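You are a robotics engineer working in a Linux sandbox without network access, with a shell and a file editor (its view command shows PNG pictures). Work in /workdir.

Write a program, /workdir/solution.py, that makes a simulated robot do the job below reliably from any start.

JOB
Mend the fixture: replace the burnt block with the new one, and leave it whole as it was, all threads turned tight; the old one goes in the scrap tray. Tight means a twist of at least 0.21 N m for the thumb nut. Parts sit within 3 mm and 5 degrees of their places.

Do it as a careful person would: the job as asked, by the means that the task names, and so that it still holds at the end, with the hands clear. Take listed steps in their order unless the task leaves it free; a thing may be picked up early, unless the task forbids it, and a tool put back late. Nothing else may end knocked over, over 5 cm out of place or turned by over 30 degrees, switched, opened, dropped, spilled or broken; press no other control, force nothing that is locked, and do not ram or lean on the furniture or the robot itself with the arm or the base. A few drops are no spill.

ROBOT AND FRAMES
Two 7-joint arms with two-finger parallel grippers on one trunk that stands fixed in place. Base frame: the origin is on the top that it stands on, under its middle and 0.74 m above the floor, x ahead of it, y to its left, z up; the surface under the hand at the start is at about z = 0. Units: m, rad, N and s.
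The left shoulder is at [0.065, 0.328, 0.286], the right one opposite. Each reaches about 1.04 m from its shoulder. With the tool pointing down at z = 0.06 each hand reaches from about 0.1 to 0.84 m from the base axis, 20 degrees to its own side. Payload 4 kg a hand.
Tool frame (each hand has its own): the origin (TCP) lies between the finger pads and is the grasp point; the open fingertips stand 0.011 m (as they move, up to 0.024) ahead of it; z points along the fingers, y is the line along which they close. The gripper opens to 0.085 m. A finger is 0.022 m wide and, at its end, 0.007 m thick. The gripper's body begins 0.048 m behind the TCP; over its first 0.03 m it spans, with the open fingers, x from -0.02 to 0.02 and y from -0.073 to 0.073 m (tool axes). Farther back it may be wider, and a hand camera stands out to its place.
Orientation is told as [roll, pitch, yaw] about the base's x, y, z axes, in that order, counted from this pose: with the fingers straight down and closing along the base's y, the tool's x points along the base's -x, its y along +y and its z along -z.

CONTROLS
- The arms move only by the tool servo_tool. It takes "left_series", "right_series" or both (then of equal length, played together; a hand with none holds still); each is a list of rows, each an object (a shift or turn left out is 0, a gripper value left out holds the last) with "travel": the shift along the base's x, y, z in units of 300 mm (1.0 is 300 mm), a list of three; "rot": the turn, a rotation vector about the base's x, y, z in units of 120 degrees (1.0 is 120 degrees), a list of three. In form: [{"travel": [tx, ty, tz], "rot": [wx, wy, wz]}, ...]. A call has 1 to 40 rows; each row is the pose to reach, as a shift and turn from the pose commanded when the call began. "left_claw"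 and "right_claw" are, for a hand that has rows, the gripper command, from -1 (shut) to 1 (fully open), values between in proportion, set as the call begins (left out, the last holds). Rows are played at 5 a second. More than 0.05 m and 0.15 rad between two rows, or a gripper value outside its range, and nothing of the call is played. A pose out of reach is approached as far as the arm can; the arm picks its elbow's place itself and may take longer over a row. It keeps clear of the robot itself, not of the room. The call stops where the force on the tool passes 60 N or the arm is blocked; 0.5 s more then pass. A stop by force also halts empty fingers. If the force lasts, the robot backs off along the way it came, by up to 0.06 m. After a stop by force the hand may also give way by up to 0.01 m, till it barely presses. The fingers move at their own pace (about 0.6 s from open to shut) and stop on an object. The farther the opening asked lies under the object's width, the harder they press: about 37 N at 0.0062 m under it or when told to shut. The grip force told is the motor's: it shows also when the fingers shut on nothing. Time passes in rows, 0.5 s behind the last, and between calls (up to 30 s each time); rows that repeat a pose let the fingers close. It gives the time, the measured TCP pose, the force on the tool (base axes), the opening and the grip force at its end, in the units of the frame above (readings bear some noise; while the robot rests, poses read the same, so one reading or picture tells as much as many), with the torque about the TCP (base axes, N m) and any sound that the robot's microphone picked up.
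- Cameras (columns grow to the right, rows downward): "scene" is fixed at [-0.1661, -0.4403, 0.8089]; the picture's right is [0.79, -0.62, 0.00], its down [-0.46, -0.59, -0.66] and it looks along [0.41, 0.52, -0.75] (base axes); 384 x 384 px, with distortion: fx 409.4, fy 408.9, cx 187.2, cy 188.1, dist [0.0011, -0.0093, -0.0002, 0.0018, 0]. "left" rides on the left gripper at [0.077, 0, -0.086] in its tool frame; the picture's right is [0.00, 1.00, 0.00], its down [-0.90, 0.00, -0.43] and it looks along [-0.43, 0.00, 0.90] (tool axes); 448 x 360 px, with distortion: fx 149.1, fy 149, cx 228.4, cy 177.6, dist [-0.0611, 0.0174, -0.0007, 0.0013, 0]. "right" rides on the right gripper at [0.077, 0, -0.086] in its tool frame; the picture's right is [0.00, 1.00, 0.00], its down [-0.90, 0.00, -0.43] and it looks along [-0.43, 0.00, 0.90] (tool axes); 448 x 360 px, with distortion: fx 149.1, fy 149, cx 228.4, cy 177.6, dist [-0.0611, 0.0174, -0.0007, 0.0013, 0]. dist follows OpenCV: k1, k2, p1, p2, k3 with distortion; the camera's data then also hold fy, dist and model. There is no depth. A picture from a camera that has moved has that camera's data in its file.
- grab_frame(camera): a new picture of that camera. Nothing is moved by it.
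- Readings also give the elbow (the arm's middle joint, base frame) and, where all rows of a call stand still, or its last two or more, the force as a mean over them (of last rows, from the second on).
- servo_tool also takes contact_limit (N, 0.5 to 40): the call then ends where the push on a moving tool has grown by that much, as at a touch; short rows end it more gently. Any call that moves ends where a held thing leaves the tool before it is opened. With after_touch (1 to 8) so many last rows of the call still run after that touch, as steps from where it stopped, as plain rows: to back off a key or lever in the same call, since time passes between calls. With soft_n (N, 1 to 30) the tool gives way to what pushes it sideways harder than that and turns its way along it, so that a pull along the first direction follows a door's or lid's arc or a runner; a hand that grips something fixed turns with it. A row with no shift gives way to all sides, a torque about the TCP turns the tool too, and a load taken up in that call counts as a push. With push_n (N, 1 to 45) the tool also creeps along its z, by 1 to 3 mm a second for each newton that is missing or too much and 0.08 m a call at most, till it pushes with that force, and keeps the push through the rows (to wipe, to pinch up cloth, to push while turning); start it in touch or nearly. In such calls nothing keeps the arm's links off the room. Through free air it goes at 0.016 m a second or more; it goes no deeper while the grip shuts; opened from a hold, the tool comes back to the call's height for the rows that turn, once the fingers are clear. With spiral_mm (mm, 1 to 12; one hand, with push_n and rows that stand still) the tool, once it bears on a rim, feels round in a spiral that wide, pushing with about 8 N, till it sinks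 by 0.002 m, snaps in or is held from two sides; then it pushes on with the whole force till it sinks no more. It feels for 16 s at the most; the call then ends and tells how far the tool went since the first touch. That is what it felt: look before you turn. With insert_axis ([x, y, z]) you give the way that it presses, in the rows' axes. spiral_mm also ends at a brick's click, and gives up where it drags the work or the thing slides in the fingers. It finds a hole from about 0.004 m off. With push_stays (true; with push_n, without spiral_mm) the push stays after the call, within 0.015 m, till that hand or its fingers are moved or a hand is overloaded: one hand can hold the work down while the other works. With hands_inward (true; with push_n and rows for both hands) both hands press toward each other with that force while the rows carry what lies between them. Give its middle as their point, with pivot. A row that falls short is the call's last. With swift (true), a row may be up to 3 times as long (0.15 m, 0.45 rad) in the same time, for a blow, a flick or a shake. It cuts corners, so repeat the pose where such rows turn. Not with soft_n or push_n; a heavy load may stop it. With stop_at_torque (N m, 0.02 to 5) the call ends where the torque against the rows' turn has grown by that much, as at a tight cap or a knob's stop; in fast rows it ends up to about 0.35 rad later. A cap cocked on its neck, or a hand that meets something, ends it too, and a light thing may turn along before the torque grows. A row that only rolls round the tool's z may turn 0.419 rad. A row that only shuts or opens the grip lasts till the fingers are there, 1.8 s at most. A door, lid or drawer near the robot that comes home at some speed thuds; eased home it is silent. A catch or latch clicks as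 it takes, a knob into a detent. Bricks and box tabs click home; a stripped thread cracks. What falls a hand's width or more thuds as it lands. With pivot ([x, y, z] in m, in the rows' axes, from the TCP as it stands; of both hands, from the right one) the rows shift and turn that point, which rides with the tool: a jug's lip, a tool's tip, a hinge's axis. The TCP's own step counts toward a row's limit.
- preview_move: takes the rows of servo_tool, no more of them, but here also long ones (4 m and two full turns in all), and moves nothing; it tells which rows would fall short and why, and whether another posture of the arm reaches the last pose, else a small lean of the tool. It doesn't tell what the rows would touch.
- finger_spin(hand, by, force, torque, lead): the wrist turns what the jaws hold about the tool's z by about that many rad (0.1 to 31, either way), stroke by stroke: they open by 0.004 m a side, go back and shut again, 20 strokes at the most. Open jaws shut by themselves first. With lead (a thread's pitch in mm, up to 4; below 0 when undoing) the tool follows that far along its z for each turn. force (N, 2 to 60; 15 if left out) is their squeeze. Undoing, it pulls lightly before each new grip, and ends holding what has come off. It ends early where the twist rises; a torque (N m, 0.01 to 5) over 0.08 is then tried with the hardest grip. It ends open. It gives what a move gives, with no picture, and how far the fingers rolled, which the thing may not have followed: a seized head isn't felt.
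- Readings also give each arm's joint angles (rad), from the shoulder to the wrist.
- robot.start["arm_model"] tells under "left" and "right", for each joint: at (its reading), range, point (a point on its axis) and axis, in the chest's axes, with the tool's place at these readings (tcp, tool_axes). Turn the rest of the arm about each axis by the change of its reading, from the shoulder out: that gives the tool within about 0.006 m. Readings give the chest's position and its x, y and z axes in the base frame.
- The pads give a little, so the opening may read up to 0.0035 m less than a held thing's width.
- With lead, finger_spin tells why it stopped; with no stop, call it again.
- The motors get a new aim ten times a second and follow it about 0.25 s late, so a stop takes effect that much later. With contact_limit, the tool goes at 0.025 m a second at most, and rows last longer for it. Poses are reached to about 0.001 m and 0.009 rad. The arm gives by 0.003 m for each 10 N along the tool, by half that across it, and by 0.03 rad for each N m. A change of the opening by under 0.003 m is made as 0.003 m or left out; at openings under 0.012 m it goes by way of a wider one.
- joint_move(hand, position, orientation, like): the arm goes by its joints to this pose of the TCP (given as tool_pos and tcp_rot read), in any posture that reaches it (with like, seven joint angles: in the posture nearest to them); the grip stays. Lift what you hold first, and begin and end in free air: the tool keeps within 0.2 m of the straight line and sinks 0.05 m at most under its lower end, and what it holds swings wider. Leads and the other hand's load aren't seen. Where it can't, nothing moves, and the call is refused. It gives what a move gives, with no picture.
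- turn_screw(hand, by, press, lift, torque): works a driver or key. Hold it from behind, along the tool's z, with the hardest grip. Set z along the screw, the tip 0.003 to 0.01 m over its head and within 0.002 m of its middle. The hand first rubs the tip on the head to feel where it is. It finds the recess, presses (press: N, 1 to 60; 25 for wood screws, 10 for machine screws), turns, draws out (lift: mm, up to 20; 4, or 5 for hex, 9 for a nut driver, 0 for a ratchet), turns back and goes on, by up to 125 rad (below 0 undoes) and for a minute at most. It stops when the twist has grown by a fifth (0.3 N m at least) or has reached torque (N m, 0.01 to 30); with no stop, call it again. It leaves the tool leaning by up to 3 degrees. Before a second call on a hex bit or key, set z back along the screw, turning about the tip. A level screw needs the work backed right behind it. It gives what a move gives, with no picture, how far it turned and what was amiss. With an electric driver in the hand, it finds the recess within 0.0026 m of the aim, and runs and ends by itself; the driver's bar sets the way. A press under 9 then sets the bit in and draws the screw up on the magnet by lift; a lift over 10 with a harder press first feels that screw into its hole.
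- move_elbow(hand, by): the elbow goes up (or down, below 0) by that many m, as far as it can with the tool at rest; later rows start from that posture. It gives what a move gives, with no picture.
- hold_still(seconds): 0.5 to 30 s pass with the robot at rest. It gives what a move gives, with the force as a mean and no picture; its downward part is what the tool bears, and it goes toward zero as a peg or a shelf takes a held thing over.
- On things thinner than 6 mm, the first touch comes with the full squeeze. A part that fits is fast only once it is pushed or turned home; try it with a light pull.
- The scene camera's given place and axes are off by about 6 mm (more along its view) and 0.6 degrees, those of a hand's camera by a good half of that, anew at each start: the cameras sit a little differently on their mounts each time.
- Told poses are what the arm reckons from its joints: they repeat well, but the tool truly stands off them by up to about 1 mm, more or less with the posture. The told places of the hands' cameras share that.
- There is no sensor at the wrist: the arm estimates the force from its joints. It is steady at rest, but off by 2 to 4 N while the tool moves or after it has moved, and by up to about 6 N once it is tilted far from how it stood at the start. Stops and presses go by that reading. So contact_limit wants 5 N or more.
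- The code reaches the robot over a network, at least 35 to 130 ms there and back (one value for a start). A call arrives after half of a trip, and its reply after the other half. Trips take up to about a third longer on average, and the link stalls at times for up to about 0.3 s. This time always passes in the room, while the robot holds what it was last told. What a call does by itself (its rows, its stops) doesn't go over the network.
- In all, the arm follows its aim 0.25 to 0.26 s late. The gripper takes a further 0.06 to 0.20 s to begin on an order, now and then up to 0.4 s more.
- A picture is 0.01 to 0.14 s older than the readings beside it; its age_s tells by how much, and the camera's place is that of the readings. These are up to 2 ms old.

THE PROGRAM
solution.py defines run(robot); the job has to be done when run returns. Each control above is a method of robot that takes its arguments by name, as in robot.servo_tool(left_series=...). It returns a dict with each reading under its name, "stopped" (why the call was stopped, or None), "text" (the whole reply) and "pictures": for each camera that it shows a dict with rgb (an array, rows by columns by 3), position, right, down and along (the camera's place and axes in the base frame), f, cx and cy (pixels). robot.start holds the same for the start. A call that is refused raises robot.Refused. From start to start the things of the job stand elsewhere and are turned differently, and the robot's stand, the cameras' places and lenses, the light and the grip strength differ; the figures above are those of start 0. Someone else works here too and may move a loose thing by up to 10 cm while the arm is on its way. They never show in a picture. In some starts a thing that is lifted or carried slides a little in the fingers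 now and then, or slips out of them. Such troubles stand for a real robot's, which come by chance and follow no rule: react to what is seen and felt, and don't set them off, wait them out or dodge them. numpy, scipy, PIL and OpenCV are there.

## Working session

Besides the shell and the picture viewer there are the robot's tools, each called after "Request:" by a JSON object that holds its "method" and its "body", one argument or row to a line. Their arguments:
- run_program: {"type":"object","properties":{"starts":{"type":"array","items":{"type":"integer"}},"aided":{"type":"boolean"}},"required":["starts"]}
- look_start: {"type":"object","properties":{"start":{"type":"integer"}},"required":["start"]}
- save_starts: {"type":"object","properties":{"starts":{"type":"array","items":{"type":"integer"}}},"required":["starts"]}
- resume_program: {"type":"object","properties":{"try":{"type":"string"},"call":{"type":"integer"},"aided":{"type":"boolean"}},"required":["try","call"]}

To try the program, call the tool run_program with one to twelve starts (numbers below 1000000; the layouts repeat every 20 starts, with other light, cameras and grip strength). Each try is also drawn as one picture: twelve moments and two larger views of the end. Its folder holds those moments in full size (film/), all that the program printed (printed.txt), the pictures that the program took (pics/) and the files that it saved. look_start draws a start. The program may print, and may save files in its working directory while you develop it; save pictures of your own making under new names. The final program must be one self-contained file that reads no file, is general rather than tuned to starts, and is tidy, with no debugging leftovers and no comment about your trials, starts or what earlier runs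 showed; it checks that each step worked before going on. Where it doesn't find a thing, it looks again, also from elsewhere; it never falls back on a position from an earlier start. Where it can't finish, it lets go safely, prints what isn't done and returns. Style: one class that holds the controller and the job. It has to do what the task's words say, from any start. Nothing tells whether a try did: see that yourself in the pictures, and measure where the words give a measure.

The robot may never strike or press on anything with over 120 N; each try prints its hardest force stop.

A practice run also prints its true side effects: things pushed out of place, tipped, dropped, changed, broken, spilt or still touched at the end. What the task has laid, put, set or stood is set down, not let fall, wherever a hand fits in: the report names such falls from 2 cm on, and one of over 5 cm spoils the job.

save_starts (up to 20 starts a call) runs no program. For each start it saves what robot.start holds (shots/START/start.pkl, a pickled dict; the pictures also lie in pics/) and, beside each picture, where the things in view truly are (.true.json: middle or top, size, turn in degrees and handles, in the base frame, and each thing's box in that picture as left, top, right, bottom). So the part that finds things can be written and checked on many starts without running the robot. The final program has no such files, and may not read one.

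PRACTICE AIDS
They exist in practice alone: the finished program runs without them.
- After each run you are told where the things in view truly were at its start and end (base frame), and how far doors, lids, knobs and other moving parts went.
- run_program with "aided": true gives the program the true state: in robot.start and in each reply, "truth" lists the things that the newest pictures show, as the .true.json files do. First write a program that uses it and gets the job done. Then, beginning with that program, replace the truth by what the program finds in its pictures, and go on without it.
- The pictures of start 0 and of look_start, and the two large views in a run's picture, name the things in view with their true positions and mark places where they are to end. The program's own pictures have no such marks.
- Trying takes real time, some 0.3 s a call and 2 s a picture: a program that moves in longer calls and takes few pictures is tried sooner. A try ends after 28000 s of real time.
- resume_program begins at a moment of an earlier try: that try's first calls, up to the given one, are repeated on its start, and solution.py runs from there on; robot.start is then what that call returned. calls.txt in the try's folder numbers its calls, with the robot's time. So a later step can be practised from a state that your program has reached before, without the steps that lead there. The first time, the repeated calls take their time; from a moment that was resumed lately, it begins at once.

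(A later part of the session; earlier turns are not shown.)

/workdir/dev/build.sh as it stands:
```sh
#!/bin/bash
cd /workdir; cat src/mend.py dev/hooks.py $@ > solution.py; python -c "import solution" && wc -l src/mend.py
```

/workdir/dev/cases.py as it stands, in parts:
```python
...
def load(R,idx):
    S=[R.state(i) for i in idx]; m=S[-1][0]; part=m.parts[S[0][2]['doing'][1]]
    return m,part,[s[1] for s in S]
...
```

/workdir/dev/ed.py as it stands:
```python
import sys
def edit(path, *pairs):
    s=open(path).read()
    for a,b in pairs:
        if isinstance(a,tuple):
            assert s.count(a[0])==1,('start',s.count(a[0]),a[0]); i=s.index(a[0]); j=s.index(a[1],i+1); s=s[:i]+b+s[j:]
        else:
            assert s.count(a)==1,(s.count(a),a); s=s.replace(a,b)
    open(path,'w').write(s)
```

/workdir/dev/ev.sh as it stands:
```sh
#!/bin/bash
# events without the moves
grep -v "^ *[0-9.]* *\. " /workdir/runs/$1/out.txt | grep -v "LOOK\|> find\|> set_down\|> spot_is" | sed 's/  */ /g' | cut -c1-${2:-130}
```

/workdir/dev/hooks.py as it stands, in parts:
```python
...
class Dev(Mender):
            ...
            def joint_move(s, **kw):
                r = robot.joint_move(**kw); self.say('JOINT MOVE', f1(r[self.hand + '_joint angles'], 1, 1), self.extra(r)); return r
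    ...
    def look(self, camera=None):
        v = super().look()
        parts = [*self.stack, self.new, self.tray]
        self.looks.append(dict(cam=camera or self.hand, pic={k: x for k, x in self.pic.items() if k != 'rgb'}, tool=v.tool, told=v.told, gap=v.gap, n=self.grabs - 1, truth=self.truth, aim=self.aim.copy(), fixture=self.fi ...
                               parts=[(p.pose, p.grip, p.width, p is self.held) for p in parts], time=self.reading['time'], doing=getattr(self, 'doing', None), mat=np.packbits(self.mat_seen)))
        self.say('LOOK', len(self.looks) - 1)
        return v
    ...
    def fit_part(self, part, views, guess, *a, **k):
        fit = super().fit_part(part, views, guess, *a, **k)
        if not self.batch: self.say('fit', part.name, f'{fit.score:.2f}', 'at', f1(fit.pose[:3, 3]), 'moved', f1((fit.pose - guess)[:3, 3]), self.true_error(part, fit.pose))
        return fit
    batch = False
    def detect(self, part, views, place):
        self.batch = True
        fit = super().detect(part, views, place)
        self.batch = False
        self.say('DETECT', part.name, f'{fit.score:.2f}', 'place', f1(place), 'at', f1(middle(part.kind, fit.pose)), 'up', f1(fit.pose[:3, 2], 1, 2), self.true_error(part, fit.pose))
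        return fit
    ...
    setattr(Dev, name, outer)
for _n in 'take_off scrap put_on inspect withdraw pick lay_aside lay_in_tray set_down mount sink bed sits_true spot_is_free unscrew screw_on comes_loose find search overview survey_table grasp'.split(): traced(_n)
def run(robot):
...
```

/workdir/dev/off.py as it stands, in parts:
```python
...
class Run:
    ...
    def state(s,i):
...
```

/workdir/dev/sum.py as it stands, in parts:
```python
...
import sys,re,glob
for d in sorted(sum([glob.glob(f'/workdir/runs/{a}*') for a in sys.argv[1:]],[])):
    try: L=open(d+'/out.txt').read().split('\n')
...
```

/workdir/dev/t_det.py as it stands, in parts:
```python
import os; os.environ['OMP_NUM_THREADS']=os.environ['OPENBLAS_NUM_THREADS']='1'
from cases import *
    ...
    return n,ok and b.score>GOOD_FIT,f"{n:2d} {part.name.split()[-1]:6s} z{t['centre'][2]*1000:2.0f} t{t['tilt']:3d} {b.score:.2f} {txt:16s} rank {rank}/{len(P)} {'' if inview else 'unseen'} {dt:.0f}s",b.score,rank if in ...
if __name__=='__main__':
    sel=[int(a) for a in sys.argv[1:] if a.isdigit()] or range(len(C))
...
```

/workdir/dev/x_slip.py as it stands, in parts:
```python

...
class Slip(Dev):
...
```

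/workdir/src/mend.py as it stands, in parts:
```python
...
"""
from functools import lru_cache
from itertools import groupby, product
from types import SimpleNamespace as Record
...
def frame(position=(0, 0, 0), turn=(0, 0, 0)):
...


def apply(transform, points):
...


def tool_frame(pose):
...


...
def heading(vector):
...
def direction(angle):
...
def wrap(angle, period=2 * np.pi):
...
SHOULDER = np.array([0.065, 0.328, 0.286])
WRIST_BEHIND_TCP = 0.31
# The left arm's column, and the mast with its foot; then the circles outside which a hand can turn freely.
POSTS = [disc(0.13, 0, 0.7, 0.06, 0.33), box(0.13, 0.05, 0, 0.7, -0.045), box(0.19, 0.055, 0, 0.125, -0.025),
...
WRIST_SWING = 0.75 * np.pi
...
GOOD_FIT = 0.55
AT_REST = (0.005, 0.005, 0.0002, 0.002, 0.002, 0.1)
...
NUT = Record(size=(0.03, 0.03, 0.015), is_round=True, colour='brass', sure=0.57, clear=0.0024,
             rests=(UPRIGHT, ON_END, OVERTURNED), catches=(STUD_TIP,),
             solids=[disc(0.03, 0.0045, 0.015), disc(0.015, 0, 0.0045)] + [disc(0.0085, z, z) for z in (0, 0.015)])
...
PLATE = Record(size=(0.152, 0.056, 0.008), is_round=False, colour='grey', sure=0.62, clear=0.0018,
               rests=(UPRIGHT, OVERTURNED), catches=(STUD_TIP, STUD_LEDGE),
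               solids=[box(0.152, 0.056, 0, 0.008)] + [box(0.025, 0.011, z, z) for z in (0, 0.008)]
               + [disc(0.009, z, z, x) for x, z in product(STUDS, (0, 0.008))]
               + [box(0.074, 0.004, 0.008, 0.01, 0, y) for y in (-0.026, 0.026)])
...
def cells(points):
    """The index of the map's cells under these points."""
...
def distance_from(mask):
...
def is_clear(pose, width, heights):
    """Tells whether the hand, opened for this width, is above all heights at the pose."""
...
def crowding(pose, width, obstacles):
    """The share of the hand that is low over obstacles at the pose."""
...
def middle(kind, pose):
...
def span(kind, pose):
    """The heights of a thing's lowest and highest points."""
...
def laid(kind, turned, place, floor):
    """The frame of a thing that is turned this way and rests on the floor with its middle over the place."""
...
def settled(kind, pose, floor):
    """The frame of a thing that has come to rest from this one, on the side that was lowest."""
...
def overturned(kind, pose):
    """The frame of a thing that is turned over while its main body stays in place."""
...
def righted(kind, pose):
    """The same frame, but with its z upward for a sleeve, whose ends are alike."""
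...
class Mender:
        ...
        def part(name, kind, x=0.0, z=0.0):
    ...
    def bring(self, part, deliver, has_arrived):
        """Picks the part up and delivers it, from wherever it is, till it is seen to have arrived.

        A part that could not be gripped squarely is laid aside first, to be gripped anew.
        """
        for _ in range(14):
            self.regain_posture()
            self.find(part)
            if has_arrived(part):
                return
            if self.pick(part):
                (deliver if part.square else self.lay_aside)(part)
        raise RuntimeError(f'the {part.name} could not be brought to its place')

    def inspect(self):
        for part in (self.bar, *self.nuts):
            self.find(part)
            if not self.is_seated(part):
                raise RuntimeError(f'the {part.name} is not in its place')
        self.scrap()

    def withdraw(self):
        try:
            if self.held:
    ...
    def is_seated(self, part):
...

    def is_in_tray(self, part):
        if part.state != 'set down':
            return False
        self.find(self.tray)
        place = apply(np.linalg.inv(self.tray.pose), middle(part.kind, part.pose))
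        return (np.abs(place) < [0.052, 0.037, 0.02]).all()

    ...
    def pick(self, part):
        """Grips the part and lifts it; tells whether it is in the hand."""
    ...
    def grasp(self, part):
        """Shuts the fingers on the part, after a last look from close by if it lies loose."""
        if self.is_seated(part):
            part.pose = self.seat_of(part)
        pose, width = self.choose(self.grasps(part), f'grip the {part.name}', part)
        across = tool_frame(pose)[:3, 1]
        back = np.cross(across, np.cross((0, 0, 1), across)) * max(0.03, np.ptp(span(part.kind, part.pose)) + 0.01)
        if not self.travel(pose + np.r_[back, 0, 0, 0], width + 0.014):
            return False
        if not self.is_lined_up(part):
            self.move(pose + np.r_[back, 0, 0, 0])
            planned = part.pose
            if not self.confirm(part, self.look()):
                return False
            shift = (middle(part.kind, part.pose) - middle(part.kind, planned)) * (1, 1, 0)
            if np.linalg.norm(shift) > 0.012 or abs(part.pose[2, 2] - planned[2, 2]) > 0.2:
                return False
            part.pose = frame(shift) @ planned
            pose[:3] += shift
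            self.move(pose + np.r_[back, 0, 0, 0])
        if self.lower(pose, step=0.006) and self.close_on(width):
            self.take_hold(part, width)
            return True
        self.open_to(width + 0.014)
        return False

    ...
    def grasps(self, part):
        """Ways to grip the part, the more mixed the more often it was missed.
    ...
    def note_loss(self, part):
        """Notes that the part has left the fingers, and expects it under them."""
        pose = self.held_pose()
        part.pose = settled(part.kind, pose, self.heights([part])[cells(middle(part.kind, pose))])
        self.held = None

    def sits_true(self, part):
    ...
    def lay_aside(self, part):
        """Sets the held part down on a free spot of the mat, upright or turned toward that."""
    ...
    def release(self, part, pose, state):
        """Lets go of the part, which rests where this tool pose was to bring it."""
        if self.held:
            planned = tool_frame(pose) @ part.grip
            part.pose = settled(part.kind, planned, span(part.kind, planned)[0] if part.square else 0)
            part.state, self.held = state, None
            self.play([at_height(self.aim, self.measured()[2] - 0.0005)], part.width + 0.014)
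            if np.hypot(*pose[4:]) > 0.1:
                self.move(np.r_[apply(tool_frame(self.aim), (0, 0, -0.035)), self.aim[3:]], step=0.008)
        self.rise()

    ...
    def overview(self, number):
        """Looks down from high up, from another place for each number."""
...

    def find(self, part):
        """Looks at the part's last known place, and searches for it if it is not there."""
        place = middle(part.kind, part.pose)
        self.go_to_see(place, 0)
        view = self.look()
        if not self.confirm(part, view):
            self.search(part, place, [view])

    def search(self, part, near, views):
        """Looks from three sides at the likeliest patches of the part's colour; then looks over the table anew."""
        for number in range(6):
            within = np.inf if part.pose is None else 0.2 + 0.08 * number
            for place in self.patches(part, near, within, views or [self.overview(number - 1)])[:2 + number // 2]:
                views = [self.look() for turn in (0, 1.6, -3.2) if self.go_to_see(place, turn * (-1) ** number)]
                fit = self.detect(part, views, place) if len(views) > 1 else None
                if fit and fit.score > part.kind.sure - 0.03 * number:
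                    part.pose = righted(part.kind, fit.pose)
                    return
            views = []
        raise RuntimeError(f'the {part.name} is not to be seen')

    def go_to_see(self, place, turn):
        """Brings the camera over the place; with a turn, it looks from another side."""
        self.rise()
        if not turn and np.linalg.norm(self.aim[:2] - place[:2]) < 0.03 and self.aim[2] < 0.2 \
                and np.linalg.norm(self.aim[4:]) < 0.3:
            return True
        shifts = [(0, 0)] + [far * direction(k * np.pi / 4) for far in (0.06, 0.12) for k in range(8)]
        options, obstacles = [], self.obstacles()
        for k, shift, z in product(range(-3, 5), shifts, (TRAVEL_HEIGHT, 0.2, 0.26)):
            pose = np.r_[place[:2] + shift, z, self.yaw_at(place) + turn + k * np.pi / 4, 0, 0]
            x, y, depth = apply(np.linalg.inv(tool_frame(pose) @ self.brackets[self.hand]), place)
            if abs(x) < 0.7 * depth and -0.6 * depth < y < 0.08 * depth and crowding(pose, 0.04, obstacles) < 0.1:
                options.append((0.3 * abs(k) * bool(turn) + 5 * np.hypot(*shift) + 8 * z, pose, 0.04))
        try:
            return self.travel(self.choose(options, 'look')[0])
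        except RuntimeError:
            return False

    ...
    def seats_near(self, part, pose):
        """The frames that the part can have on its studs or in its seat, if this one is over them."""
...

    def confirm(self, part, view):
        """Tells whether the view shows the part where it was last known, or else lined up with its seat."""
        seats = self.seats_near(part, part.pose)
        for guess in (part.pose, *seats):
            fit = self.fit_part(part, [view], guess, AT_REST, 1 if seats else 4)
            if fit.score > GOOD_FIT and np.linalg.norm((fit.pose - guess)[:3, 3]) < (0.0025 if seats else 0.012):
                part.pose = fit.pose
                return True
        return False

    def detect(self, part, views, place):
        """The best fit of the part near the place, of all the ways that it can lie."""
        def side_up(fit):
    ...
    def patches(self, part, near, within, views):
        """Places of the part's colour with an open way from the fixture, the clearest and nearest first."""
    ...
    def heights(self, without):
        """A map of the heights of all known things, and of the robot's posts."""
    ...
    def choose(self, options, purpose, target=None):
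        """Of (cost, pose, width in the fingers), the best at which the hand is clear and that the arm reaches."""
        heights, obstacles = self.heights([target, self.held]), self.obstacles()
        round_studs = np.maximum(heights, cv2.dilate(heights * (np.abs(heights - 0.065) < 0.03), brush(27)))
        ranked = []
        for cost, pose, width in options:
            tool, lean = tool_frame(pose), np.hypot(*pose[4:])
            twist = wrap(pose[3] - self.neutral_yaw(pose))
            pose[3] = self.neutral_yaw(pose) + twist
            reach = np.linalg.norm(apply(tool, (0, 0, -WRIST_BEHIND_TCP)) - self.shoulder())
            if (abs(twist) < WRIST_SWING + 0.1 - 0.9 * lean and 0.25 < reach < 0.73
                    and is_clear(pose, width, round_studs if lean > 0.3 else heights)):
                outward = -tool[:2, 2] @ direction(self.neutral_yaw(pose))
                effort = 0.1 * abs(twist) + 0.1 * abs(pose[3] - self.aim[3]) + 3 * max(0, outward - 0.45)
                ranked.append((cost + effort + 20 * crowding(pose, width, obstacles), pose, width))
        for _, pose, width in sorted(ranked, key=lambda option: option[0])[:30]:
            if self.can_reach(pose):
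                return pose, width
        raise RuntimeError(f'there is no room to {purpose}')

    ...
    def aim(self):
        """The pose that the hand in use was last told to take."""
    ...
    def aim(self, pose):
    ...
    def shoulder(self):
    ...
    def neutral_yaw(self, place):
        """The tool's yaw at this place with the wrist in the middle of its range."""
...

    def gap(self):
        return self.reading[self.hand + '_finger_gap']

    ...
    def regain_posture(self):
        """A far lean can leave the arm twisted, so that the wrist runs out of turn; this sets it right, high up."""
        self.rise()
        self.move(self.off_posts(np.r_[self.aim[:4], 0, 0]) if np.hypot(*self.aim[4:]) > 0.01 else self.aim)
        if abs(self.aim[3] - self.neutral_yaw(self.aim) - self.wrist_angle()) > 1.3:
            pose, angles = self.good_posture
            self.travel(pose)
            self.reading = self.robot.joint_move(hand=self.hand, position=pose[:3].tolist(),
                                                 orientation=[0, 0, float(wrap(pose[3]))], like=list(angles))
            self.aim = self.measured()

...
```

View /tmp/m.png

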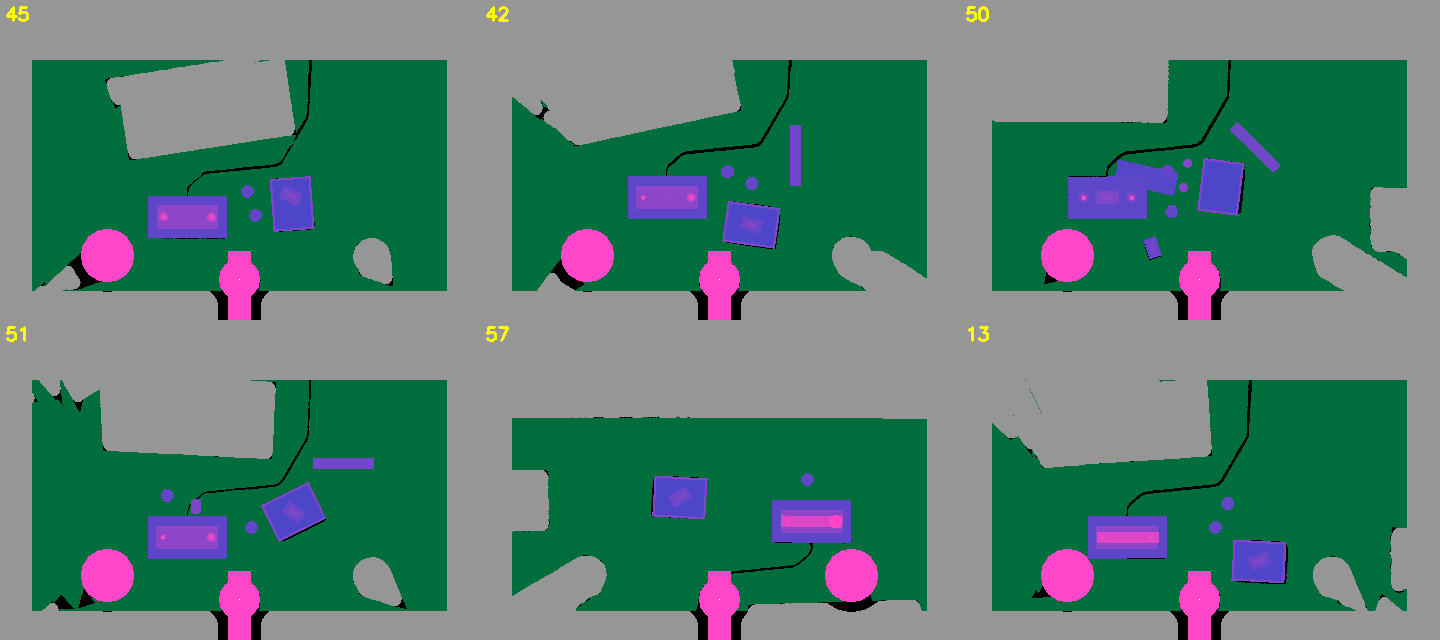

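```bash
cd /workdir; tail -5 runs/030_start42/calls.txt; grep -h "JOINT MOVE" -B2 runs/02[4-9]*/out.txt runs/030*/out.txt | sed 's/  */ /g' | cut -c1-170 | grep -v '^--' | head -40; python - <<'EOF'
import pickle
s=pickle.load(open('shots/2/start.pkl','rb'))
print([ (j['range']) for j in s['arm_model']['right']['joints']] if 'joints' in s['arm_model']['right'] else s['arm_model']['right'])
EOF
grep -m1 -B1 "guess" runs/030_start42/out.txt | cut -c1-170; head -8 runs/030_start42/out.txt | cut -c1-170
```

```text
395 670.2 s servo_tool
396 672.0 s servo_tool
397 673.4 s servo_tool
398 675.0 s servo_tool
399 679.2 s servo_tool
 762.4 . 2 to [278.1 -118.5 145.0] [-3.93 0.00 -0.00] err [0.2 -0.1 0.3] [-0 1 1] F [0 0 -1] gap [18.0] q [-1.5 -1.3 -1.1 2.2 -1.1 1.7 -0.1] el 0.41 
 766.0 . 15 to [250.0 -240.0 390.0] [-3.14 0.00 0.00] err [0.3 0.3 -0.4] [-2 2 5] F [-0 -1 0] gap [18.0] q [-0.8 -0.4 -0.7 1.8 -0.3 1.7 0.1] el 0.67 
 766.0 JOINT MOVE [0.1 -0.3 -0.3 1.8 -0.1 1.6 -0.3] 
{'at': [0.79447, 0.33772, -0.00279, 1.23168, 0.00052, 1.57219, 2.34345], 'range': [[-3.05433, 3.05433], [-2.19911, 2.19911], [-3.05433, 3.05433], [0.03491, 2.53073], [-3.05433, 3.05433], [-2.04204, 2.04204], [-3.05433, 3.05433]], 'point': [[0.06, -0.33, -0.1283], [0.0638, -0.3338, 0.0], [0.1172, -0.2885, 0.1985], [0.1615, -0.2343, 0.397], [0.3026, -0.0807, 0.3973], [0.3765, -0.0048, 0.3975], [0.3763, -0.0047, 0.23]], 'axis': [[0.0, 0.0, 1.0], [-0.7135, 0.7006, 0.0], [-0.2321, -0.2364, -0.9435], [-0.7154, 0.6988, 0.0009], [-0.6988, -0.7154, -0.0013], [-0.7154, 0.6988, 0.0003], [0.0002, -0.0002, 1.0]], 'slides': [False, False, False, False, False, False, False], 'tcp': [0.3763, -0.0046, 0.088], 'tool_axes': [[-1.0, 0.001, 0.0002], [0.001, 1.0, 0.0002], [-0.0002, 0.0002, -1.0]]}
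  16.9  . 10 to [250.0 620.0 420.0] [-2.14 0.00 0.00] err [-0.9 0.6 -0.2] [1 -4 -0] F [-1 -0 -0] gap [85.1] q [1.1 -0.6 1.3 1.4 0.6 1.9 -0.7] el 0.64  
  16.9  guess [205.0 135.0] 90.0
   1.2  . 3 to [485.2 443.7 390.0] [-0.00 0.00 -0.00] err [-0.5 0.2 0.4] [0 2 -0] F [0 0 -0] gap [85.1] q [0.5 0.5 1.3 1.3 -0.5 1.7 -2.5] el 0.66  
   2.4  . 3 to [376.0 12.0 390.0] [0.00 0.00 -0.00] err [0.0 -0.2 0.8] [0 2 0] F [-1 2 -0] gap [85.1] q [0.8 0.4 0.0 1.1 -0.0 1.6 2.3] el 0.68  
   7.8  . 24 to [250.0 -240.0 390.0] [-3.14 0.00 0.00] err [0.1 0.3 0.3] [-4 5 -0] F [-1 2 -1] gap [85.1] q [0.7 -0.3 0.2 1.8 0.0 1.6 -0.5] el 0.69  
   7.8  LOOK 0
  13.3  . 24 to [250.0 240.0 390.0] [-3.14 0.00 0.00] err [-0.4 0.0 -0.4] [-2 -3 -4] F [-1 0 1] gap [85.1] q [1.4 -0.4 0.6 1.8 0.2 1.6 -0.8] el 0.68  
  13.3  LOOK 1
  16.9  . 10 to [250.0 620.0 420.0] [-2.14 0.00 0.00] err [-0.9 0.6 -0.2] [1 -4 -0] F [-1 -0 -0] gap [85.1] q [1.1 -0.6 1.3 1.4 0.6 1.9 -0.7] el 0.64  
  16.9  guess [205.0 135.0] 90.0
```

```bash
cd /workdir; cat > /tmp/v.py <<'EOF'
import sys; sys.path.insert(0,'/workdir/dev')
from off import *
import re
rows=[]
for f in sorted(glob.glob('/workdir/runs/02[3-8]*/out.txt')+glob.glob('/workdir/runs/030*/out.txt')):
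    st=int(f.split('start')[1].split('/')[0])%20
    side=1 if st==17 else -1
    for l in open(f):
        m=re.search(r'to \[([^\]]*)\] \[([^\]]*)\] err .* q \[([^\]]*)\]',l)
        if not m or 'STOP' in l or float(l.split()[0])<60: continue
        p=np.r_[np.array(m[1].split(),float)/1000,np.array(m[2].split(),float)]; q=np.array(m[3].split(),float)
        if len(p)<6: continue
        T=tool_frame(p); arm=apply(T,(0,0,-0.31))-SHOULDER*(1,side,1); d=np.linalg.norm(arm)
        beta=np.arccos(np.clip((0.314**2+d*d-0.421**2)/(2*0.314*d),-1,1)); fore=np.arccos(-arm[2]/d)-beta
        out=np.arctan2(T[:2,2]@direction(heading(arm)),-T[2,2]); lat=np.arcsin(T[:2,2]@direction(heading(arm)+np.pi/2))
        rows.append((fore-out,lat,np.hypot(*p[4:]),q[4],q[5],st,d))
R=np.array(rows); print(len(R))
V=R[R[:,2]<0.01]; print('vertical: bend percentiles',np.percentile(V[:,0],[0,0.1,1,10,50]))
L=R[R[:,2]>0.15]
for lo in np.arange(-1.2,2.4,0.2):
    S=L[(L[:,0]>=lo)&(L[:,0]<lo+0.2)]
    if len(S): print(f'{lo:.1f} n={len(S)} q6 min {S[:,4].min():.1f} med {np.median(S[:,4]):.1f} |q5| max {np.abs(S[:,3]).max():.1f} med {np.median(np.abs(S[:,3])):.1f} lat {np.abs(S[:,1]).max():.1f}')
EOF
python /tmp/v.py
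```

```text
18217
vertical: bend percentiles [0.12 0.15 0.21 0.49 0.85]
-0.6 n=7 q6 min -0.2 med 0.3 |q5| max 2.2 med 2.2 lat 0.9
-0.4 n=8 q6 min -0.4 med -0.2 |q5| max 1.9 med 0.7 lat 1.0
-0.2 n=6 q6 min -0.1 med 0.0 |q5| max 1.2 med 0.9 lat 1.0
-0.0 n=22 q6 min 0.1 med 0.2 |q5| max 1.5 med 1.0 lat 0.6
0.2 n=56 q6 min 0.3 med 0.5 |q5| max 1.4 med 0.9 lat 1.0
0.4 n=124 q6 min 0.3 med 0.7 |q5| max 1.3 med 0.8 lat 1.0
0.6 n=99 q6 min 0.6 med 0.8 |q5| max 1.2 med 0.5 lat 1.0
0.8 n=126 q6 min -1.0 med 1.1 |q5| max 2.7 med 0.6 lat 0.9
1.0 n=63 q6 min -1.1 med 1.2 |q5| max 2.8 med 0.6 lat 0.9
1.2 n=29 q6 min -1.3 med 1.3 |q5| max 3.0 med 0.5 lat 0.9
1.4 n=35 q6 min 1.4 med 1.5 |q5| max 0.9 med 0.4 lat 0.5
1.6 n=21 q6 min 1.6 med 1.8 |q5| max 0.9 med 0.5 lat 0.4
1.8 n=5 q6 min 2.0 med 2.0 |q5| max 0.8 med 0.5 lat 0.2
```

```bash
cd /workdir; dev/ev.sh 030_start0 170 | awk '($1>316 && $1<375) || ($1>725 && $1<905)' | grep -v "> "; dev/ev.sh 030_start1 170 | awk '($1>536 && $1<600)' | grep -v "> "
```

```text
 319.4 SLIP thumb nut at [212.4 -5.2 145.0]
 329.6 fit thumb nut 0.47 at [203.5 -5.0 16.1] moved [-9.1 0.2 0.0] E [-67.5 15.0 15.6] yaw 0.0 tilt 0/0
 337.1 DETECT thumb nut 0.72 place [300.0 32.5 20.0] at [303.0 29.7 7.5] up [-0.00 0.00 1.00] E [-0.0 -0.3 -2.5] yaw 0.0 tilt 0/169
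 344.5 fit thumb nut 0.56 at [302.7 30.0 -0.0] moved [-0.3 0.3 -0.0] E [-0.3 0.0 -2.5] yaw 0.0 tilt 0/169
 367.1 fit thumb nut 0.86 at [222.1 -78.4 -0.0] moved [2.1 1.6 -0.0] E [0.1 0.6 -0.5] yaw 0.0 tilt 0/180
 369.8 fit bridge bar 0.95 at [204.5 130.1 54.0] moved [-0.3 0.5 -0.0] E [-0.5 0.1 -0.0] yaw 0.1 tilt 0/0
 729.6 fit bridge bar 0.94 at [205.3 129.5 54.1] moved [0.5 -0.1 0.1] E [0.3 0.5 0.1] yaw 0.4 tilt 0/0
 732.3 fit thumb nut 0.86 at [221.8 -78.2 -0.0] moved [-0.4 0.2 -0.0] E [-0.3 0.8 -0.5] yaw 0.0 tilt 0/180
 734.7 fit thumb nut 0.74 at [222.3 -76.1 -0.0] moved [0.5 2.1 -0.0] E [0.3 2.9 -0.5] yaw 0.0 tilt 0/180
 747.7 fit thumb nut 0.55 at [204.5 69.9 110.2] moved [0.1 0.5 -0.1] E [0.5 3.9 -0.3] yaw 0.0 tilt 0/180
 772.1 < sink FALSE
 784.4 fit thumb nut 0.86 at [199.1 -42.8 -0.0] moved [-0.9 -2.8 -0.0] E [0.1 1.2 -0.5] yaw 0.0 tilt 0/180
 786.8 fit thumb nut 0.74 at [199.5 -41.5 -0.0] moved [0.4 1.3 -0.0] E [0.5 2.5 -0.5] yaw 0.0 tilt 0/180
 799.8 fit thumb nut 0.60 at [205.1 71.3 110.4] moved [0.3 1.7 -0.2] E [1.1 3.3 -0.1] yaw 0.0 tilt 0/180
 828.5 fit thumb nut 0.27 at [206.8 69.0 83.5] moved [1.8 -0.7 0.0] E [1.8 -1.0 7.0] yaw 0.0 tilt 0/180
 828.5 fit thumb nut 0.75 at [205.5 72.6 76.0] moved [0.6 3.0 -0.0] E [0.5 2.6 -0.5] yaw 0.0 tilt 0/180
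 828.5 fit thumb nut 0.27 at [206.2 68.8 83.5] moved [1.3 -0.8 0.0] E [1.2 -1.2 7.0] yaw 0.0 tilt 0/180
 828.5 fit thumb nut 0.33 at [204.9 68.8 88.5] moved [-0.1 -0.8 -0.0] E [-0.1 -1.2 12.0] yaw 0.0 tilt 0/180
 835.9 DETECT thumb nut 0.66 place [205.0 25.0 20.0] at [204.8 69.5 83.5] up [-0.00 -0.00 -1.00] E [-0.2 -0.5 -0.5] yaw 0.0 tilt 0/180
 842.1 fit thumb nut 0.63 at [204.9 69.9 91.0] moved [0.1 0.3 -0.0] E [-0.1 -0.1 -0.5] yaw 0.0 tilt 0/180
 846.9 NOT SQUARE thumb nut width 0.03 up in tool [0.25 0.00 0.97] at [0.1 -0.0 14.1]
 870.7 fit thumb nut 0.17 at [236.8 -96.9 15.2] moved [3.5 -10.1 0.0] E [-1.6 14.5 7.2] yaw 0.0 tilt 90/0
 877.9 DETECT thumb nut 0.78 place [235.0 -100.0 20.0] at [233.6 -103.1 7.6] up [0.00 0.00 1.00] E [-0.4 -0.1 -0.4] yaw 0.0 tilt 0/0
 886.4 fit thumb nut 0.89 at [233.8 -102.6 0.1] moved [0.2 0.5 0.0] E [-0.2 0.4 -0.4] yaw 0.0 tilt 0/0
 899.5 fit thumb nut 0.86 at [204.6 69.5 110.8] moved [-0.1 -0.2 0.0] E [-0.3 0.5 0.3] yaw 0.0 tilt 0/0
 538.5 SLIP nest plate at [205.8 230.8 145.0]
 539.5 fit nest plate 0.25 at [205.6 229.8 111.0] moved [-0.0 -0.6 -0.2] E [0.5 -0.2 82.9] yaw 0.2 tilt 0/0
 539.5 < sits_true FALSE
 540.6 fit nest plate 0.73 at [207.6 230.8 37.0] moved [1.8 0.6 0.0] E [2.6 0.8 9.0] yaw -0.1 tilt 0/0
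 548.3 < grasp FALSE
 548.3 < pick FALSE
 549.6 fit nest plate 0.69 at [208.4 230.5 37.1] moved [0.8 -0.2 0.0] E [2.4 0.5 9.1] yaw -0.3 tilt 0/0
 557.7 < grasp FALSE
 557.7 < pick FALSE
 559.1 fit nest plate 0.64 at [207.5 229.7 37.2] moved [-0.9 -0.8 0.1] E [2.5 0.7 9.1] yaw -0.4 tilt 0/0
 566.9 < grasp FALSE
 566.9 < pick FALSE
 568.3 fit nest plate 0.68 at [207.7 231.6 37.2] moved [0.2 1.9 0.1] E [2.7 2.6 9.2] yaw 0.3 tilt 0/0
 575.8 < grasp FALSE
 575.8 < pick FALSE
 577.1 fit nest plate 0.72 at [208.4 234.2 37.3] moved [0.6 2.6 0.1] E [2.3 5.2 9.3] yaw -0.3 tilt 0/0
 577.1 fit nest plate 0.82 at [206.4 229.9 27.9] moved [0.6 -0.3 -0.1] E [0.4 0.9 -0.1] yaw -0.1 tilt 0/0
 584.7 NOT SQUARE nest plate width 0.056 up in tool [0.00 0.00 -1.00] at [-20.8 0.0 22.2]
```

```bash
cd /workdir; cat > dev/t_flip.py <<'EOF'
import os; os.environ['OMP_NUM_THREADS']=os.environ['OPENBLAS_NUM_THREADS']='1'
import sys; sys.path.insert(0,'/workdir/dev')
from off import *
from multiprocessing import Pool
cv2.setNumThreads(1)
def one(name):
    R=Run(name); out=[]
    for i,l in enumerate(R.L):
        d=l['doing']
        if not d or d[0] not in('find','grasp') or d[1] not in (5,6): continue
        pose=l['parts'][d[1]][0]
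        if pose is None or abs(pose[2,2])<0.99 or middle(NUT,pose)[2]>0.03: continue
        ts=[t for t in l['truth'] if t['name']=='thumb nut' and np.linalg.norm(np.array(t['centre'])-middle(NUT,pose))<0.008]
        if not ts or 20<ts[0]['tilt']<160: continue
        m,v,l=R.state(i); p=m.parts[d[1]]; z=span(NUT,pose)[0]
        other=settled(NUT,overturned(NUT,pose),z); up,down=(pose,other) if pose[2,2]>0 else (other,pose)
        a,b=[m.fit_part(p,[v],g,AT_REST,4) for g in (up,down)]
        out.append((name,i,d[0],ts[0]['tilt'],a.score,b.score,a.weight,b.weight))
    return out
if __name__=='__main__':
    names=[os.path.basename(d) for a in ('026','027','030') for d in sorted(glob.glob(f'/workdir/runs/{a}*'))]
    O=sum(Pool(2).map(one,names,1),[])
    for kind in('find','grasp'):
        U=[o for o in O if o[3]<90 and o[2]==kind]; print(kind,'upright',len(U),'weight ratio',np.percentile([o[7]/o[6] for o in U],[0,50,90,99,100]),'score diff',np.percentile([o[5]-o[4] for o in U],[0,50,90,99,100]))
    for o in O:
        if o[3]>90: print(o[:4],np.round(o[4:],2))
EOF
cd dev; time python t_flip.py
```

```text
find upright 123 weight ratio [0.93 1.02 1.09 1.15 1.16] score diff [-0.41 -0.36 -0.33 -0.32 -0.32]
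grasp upright 75 weight ratio [0.47 0.74 0.88 0.92 0.92] score diff [-0.52 -0.47 -0.43 -0.41 -0.39]
('027_start5', 30, 'grasp', 180) [ 0.74  0.85 26.09 62.65]
('030_start0', 30, 'grasp', 169) [ 0.56  0.54 17.49 33.21]
('030_start0', 32, 'find', 180) [ 0.86  0.59 31.58 38.52]
('030_start0', 79, 'find', 180) [ 0.86  0.62 31.63 41.47]
('030_start0', 80, 'grasp', 180) [ 0.74  0.72 26.12 50.66]
('030_start0', 83, 'find', 180) [ 0.86  0.68 31.84 46.86]
('030_start0', 84, 'grasp', 180) [ 0.74  0.72 26.04 51.36]
('030_start1', 86, 'grasp', 180) [ 0.71  0.71 24.69 49.22]
('030_start57', 75, 'grasp', 180) [ 0.64  0.79 21.27 58.55]
real	0m8.207s
user	0m14.456s
sys	0m0.437s
```

```bash
cd /workdir; cp src/mend.py dev/mend_030.py; cat > /tmp/e.py <<'EOF'
import sys; sys.path.insert(0,'/workdir/dev')
from ed import edit
p='/workdir/src/mend.py'
edit(p,
("from functools import lru_cache\n", "from contextlib import suppress\nfrom functools import lru_cache\n"),
("WRIST_BEHIND_TCP = 0.31\n", "UPPER_ARM, FOREARM, WRIST_BEHIND_TCP = 0.421, 0.314, 0.31\n"),
# bring / make_room
("""                (deliver if part.square else self.lay_aside)(part)
        raise RuntimeError(f'the {part.name} could not be brought to its place')
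""", """                (deliver if part.square else self.lay_aside)(part)
            elif part.misses % 3 == 2:
                self.make_room(part)
        raise RuntimeError(f'the {part.name} could not be brought to its place')

    def make_room(self, part):
        \"\"\"Lays aside one of the parts that lie on the mat close to this one.\"\"\"
        for other in (*self.stack, self.new):
            is_close = np.linalg.norm((other.pose - part.pose)[:2, 3]) < 0.04 + part.kind.size[0] / 2
            if other is not part and is_close and other.pose[2, 3] < 0.003 and self.pick(other):
                return self.lay_aside(other)
"""),
("""        pose, width = self.choose(self.grasps(part), f'grip the {part.name}', part)
""", """        try:
            pose, width = self.choose(self.grasps(part), f'grip the {part.name}', part)
        except RuntimeError:
            return False
"""),
("or abs(part.pose[2, 2] - planned[2, 2]) > 0.2:", "or part.pose[:3, 2] @ planned[:3, 2] < 0.9:"),
("""        part.pose = settled(part.kind, pose, self.heights([part])[cells(middle(part.kind, pose))])
        self.held = None
""", """        part.pose = settled(part.kind, pose, self.heights([part])[cells(middle(part.kind, pose))])
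        part.state, self.held = 'lost', None
"""),
("self.aim[3:]], step=0.008)", "self.aim[3:]], step=0.008, guard=8)"),
# find / search
(("    def find(self, part):", "    def go_to_see"),
"""    def find(self, part):
        \"\"\"Looks at the part's last known place, and searches for it if it is not there.\"\"\"
        place = middle(part.kind, part.pose)
        self.go_to_see(place, 0)
        view = self.look()
        if not self.confirm(part, view):
            self.search(part, place, [view])
        elif (part.misses or part.state == 'lost') and not self.is_seated(part):
            self.examine(part, middle(part.kind, part.pose), part.misses % 2)

    def search(self, part, near, views):
        \"\"\"Examines the likeliest patches of the part's colour; then looks over the table anew, and farther.\"\"\"
        for number in range(6):
            within = np.inf if part.pose is None else 0.2 + 0.08 * number
            places = self.patches(part, near, within, views or [self.overview(number - 1)])
            if any(self.examine(part, place, number) for place in places[:2 + number // 2]):
                return
            views = []
        raise RuntimeError(f'the {part.name} is not to be seen')

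    def examine(self, part, place, number):
        \"\"\"Looks at the place from three sides; tells whether the part is there. Later rounds ask less.\"\"\"
        views = [self.look() for turn in (0, 1.6, -3.2) if self.go_to_see(place, turn * (-1) ** number)]
        fit = self.detect(part, views, place) if len(views) > 1 else None
        if fit and fit.score > part.kind.sure - 0.03 * number:
            part.pose = righted(part.kind, fit.pose)
            return True
        return False

"""),
(("    def confirm(self, part, view):", "    def detect"),
"""    def confirm(self, part, view):
        \"\"\"Tells whether the view shows the part as it was last known, on its studs, or the other side up.\"\"\"
        kind, seats, best = part.kind, self.seats_near(part, part.pose), 0
        other_side_up = settled(kind, overturned(kind, part.pose), span(kind, part.pose)[0])
        for guess in (part.pose, *(seats or [other_side_up] * (kind is NUT))):
            fit = self.fit_part(part, [view], guess, AT_REST, 1 if seats else 4)
            is_near = np.linalg.norm((fit.pose - guess)[:3, 3]) < (0.0025 if seats else 0.012)
            if is_near and fit.score > GOOD_FIT - 0.05 * bool(best) and fit.score * fit.weight > 1.3 * best:
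                part.pose, best = fit.pose, fit.score * fit.weight
        return best > 0

"""),
# choose
(("        ranked = []\n        for cost, pose, width in options:", "        for _, pose, width in sorted(ranked"),
"""        room, ranked = distance_from(obstacles), []
        for cost, pose, width in options:
            wrist, lean = apply(tool_frame(pose), (0, 0, -WRIST_BEHIND_TCP)), np.hypot(*pose[4:])
            twist = wrap(pose[3] - self.neutral_yaw(pose))
            pose[3] = self.neutral_yaw(pose) + twist
            if (abs(twist) < WRIST_SWING + 0.1 - 0.9 * lean and self.suits_arm(pose[:3], wrist)
                    and is_clear(pose, width, round_studs if lean > 0.3 else heights)):
                effort = 0.1 * abs(twist) + 0.1 * abs(pose[3] - self.aim[3])
                risk = 20 * crowding(pose, width, obstacles) + 50 * lean * max(0, 0.1 - room[cells(wrist)])
                ranked.append((cost + effort + risk, pose, width))
"""),
("""    def gap(self):
""", """    def suits_arm(self, tcp, wrist):
        \"\"\"Tells whether the arm has the wrist in easy reach, and bent enough that it cannot flip over.\"\"\"
        arm, hand = wrist - self.shoulder(), tcp - wrist
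        reach = np.linalg.norm(arm)
        if not 0.25 < reach < 0.73:
            return False
        forearm = np.arccos(-arm[2] / reach) - np.arccos((FOREARM ** 2 + reach ** 2 - UPPER_ARM ** 2)
                                                         / (2 * FOREARM * reach))
        return forearm - np.arctan2(hand[:2] @ direction(heading(arm)), -hand[2]) > 0.08

    def gap(self):
"""),
("""            self.reading = self.robot.joint_move(hand=self.hand, position=pose[:3].tolist(),
                                                 orientation=[0, 0, float(wrap(pose[3]))], like=list(angles))
""", """            with suppress(self.robot.Refused):
                self.reading = self.robot.joint_move(hand=self.hand, position=pose[:3].tolist(),
                                                     orientation=[0, 0, float(wrap(pose[3]))], like=list(angles))
"""),
)
EOF
python /tmp/e.py; sed -i 's/ - 0.05 \* bool(best) and/ and/' src/mend.py; sed -i 's/survey_table grasp/survey_table grasp make_room examine/' dev/hooks.py
cat > /tmp/v.py <<'EOF'
import sys; sys.path.insert(0,'/workdir/dev')
from off import *
R=Run('030_start50'); m,v,l=R.state(42); m.can_reach=lambda p:True
m.plate.pose=laid(PLATE,frame(turn=(0,0,np.radians(-103))),np.array([.256,.132,0]),0.014)
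print(m.choose(m.grasps(m.plate),'x',m.plate))
m.nuts[0].pose,m.nuts[1].pose
for n in m.nuts: print(n.pose[:3,3])
EOF
python /tmp/v.py; awk 'length>120' src/mend.py
```

```text
(array([ 0.26,  0.13,  0.03, -1.8 ,  0.  , -0.  ]), 0.056)
[ 0.27  0.08 -0.  ]
[ 0.17  0.07 -0.  ]
```

```bash
cd /workdir; cat > /tmp/e.py <<'EOF'
import sys; sys.path.insert(0,'/workdir/dev')
from ed import edit
edit('/workdir/src/mend.py',
("""    def is_in_tray(self, part):
        if part.state != 'set down':
            return False
""", """    def is_in_tray(self, part):
        \"\"\"Tells whether the part lies in the tray. One that fell in is set down anew, if the hand gets at it.\"\"\"
        if part.state != 'set down' and part.misses < 6:
            return False
"""))
EOF
python /tmp/e.py; dev/build.sh dev/x_slip.py
```

```text
1372 src/mend.py
```

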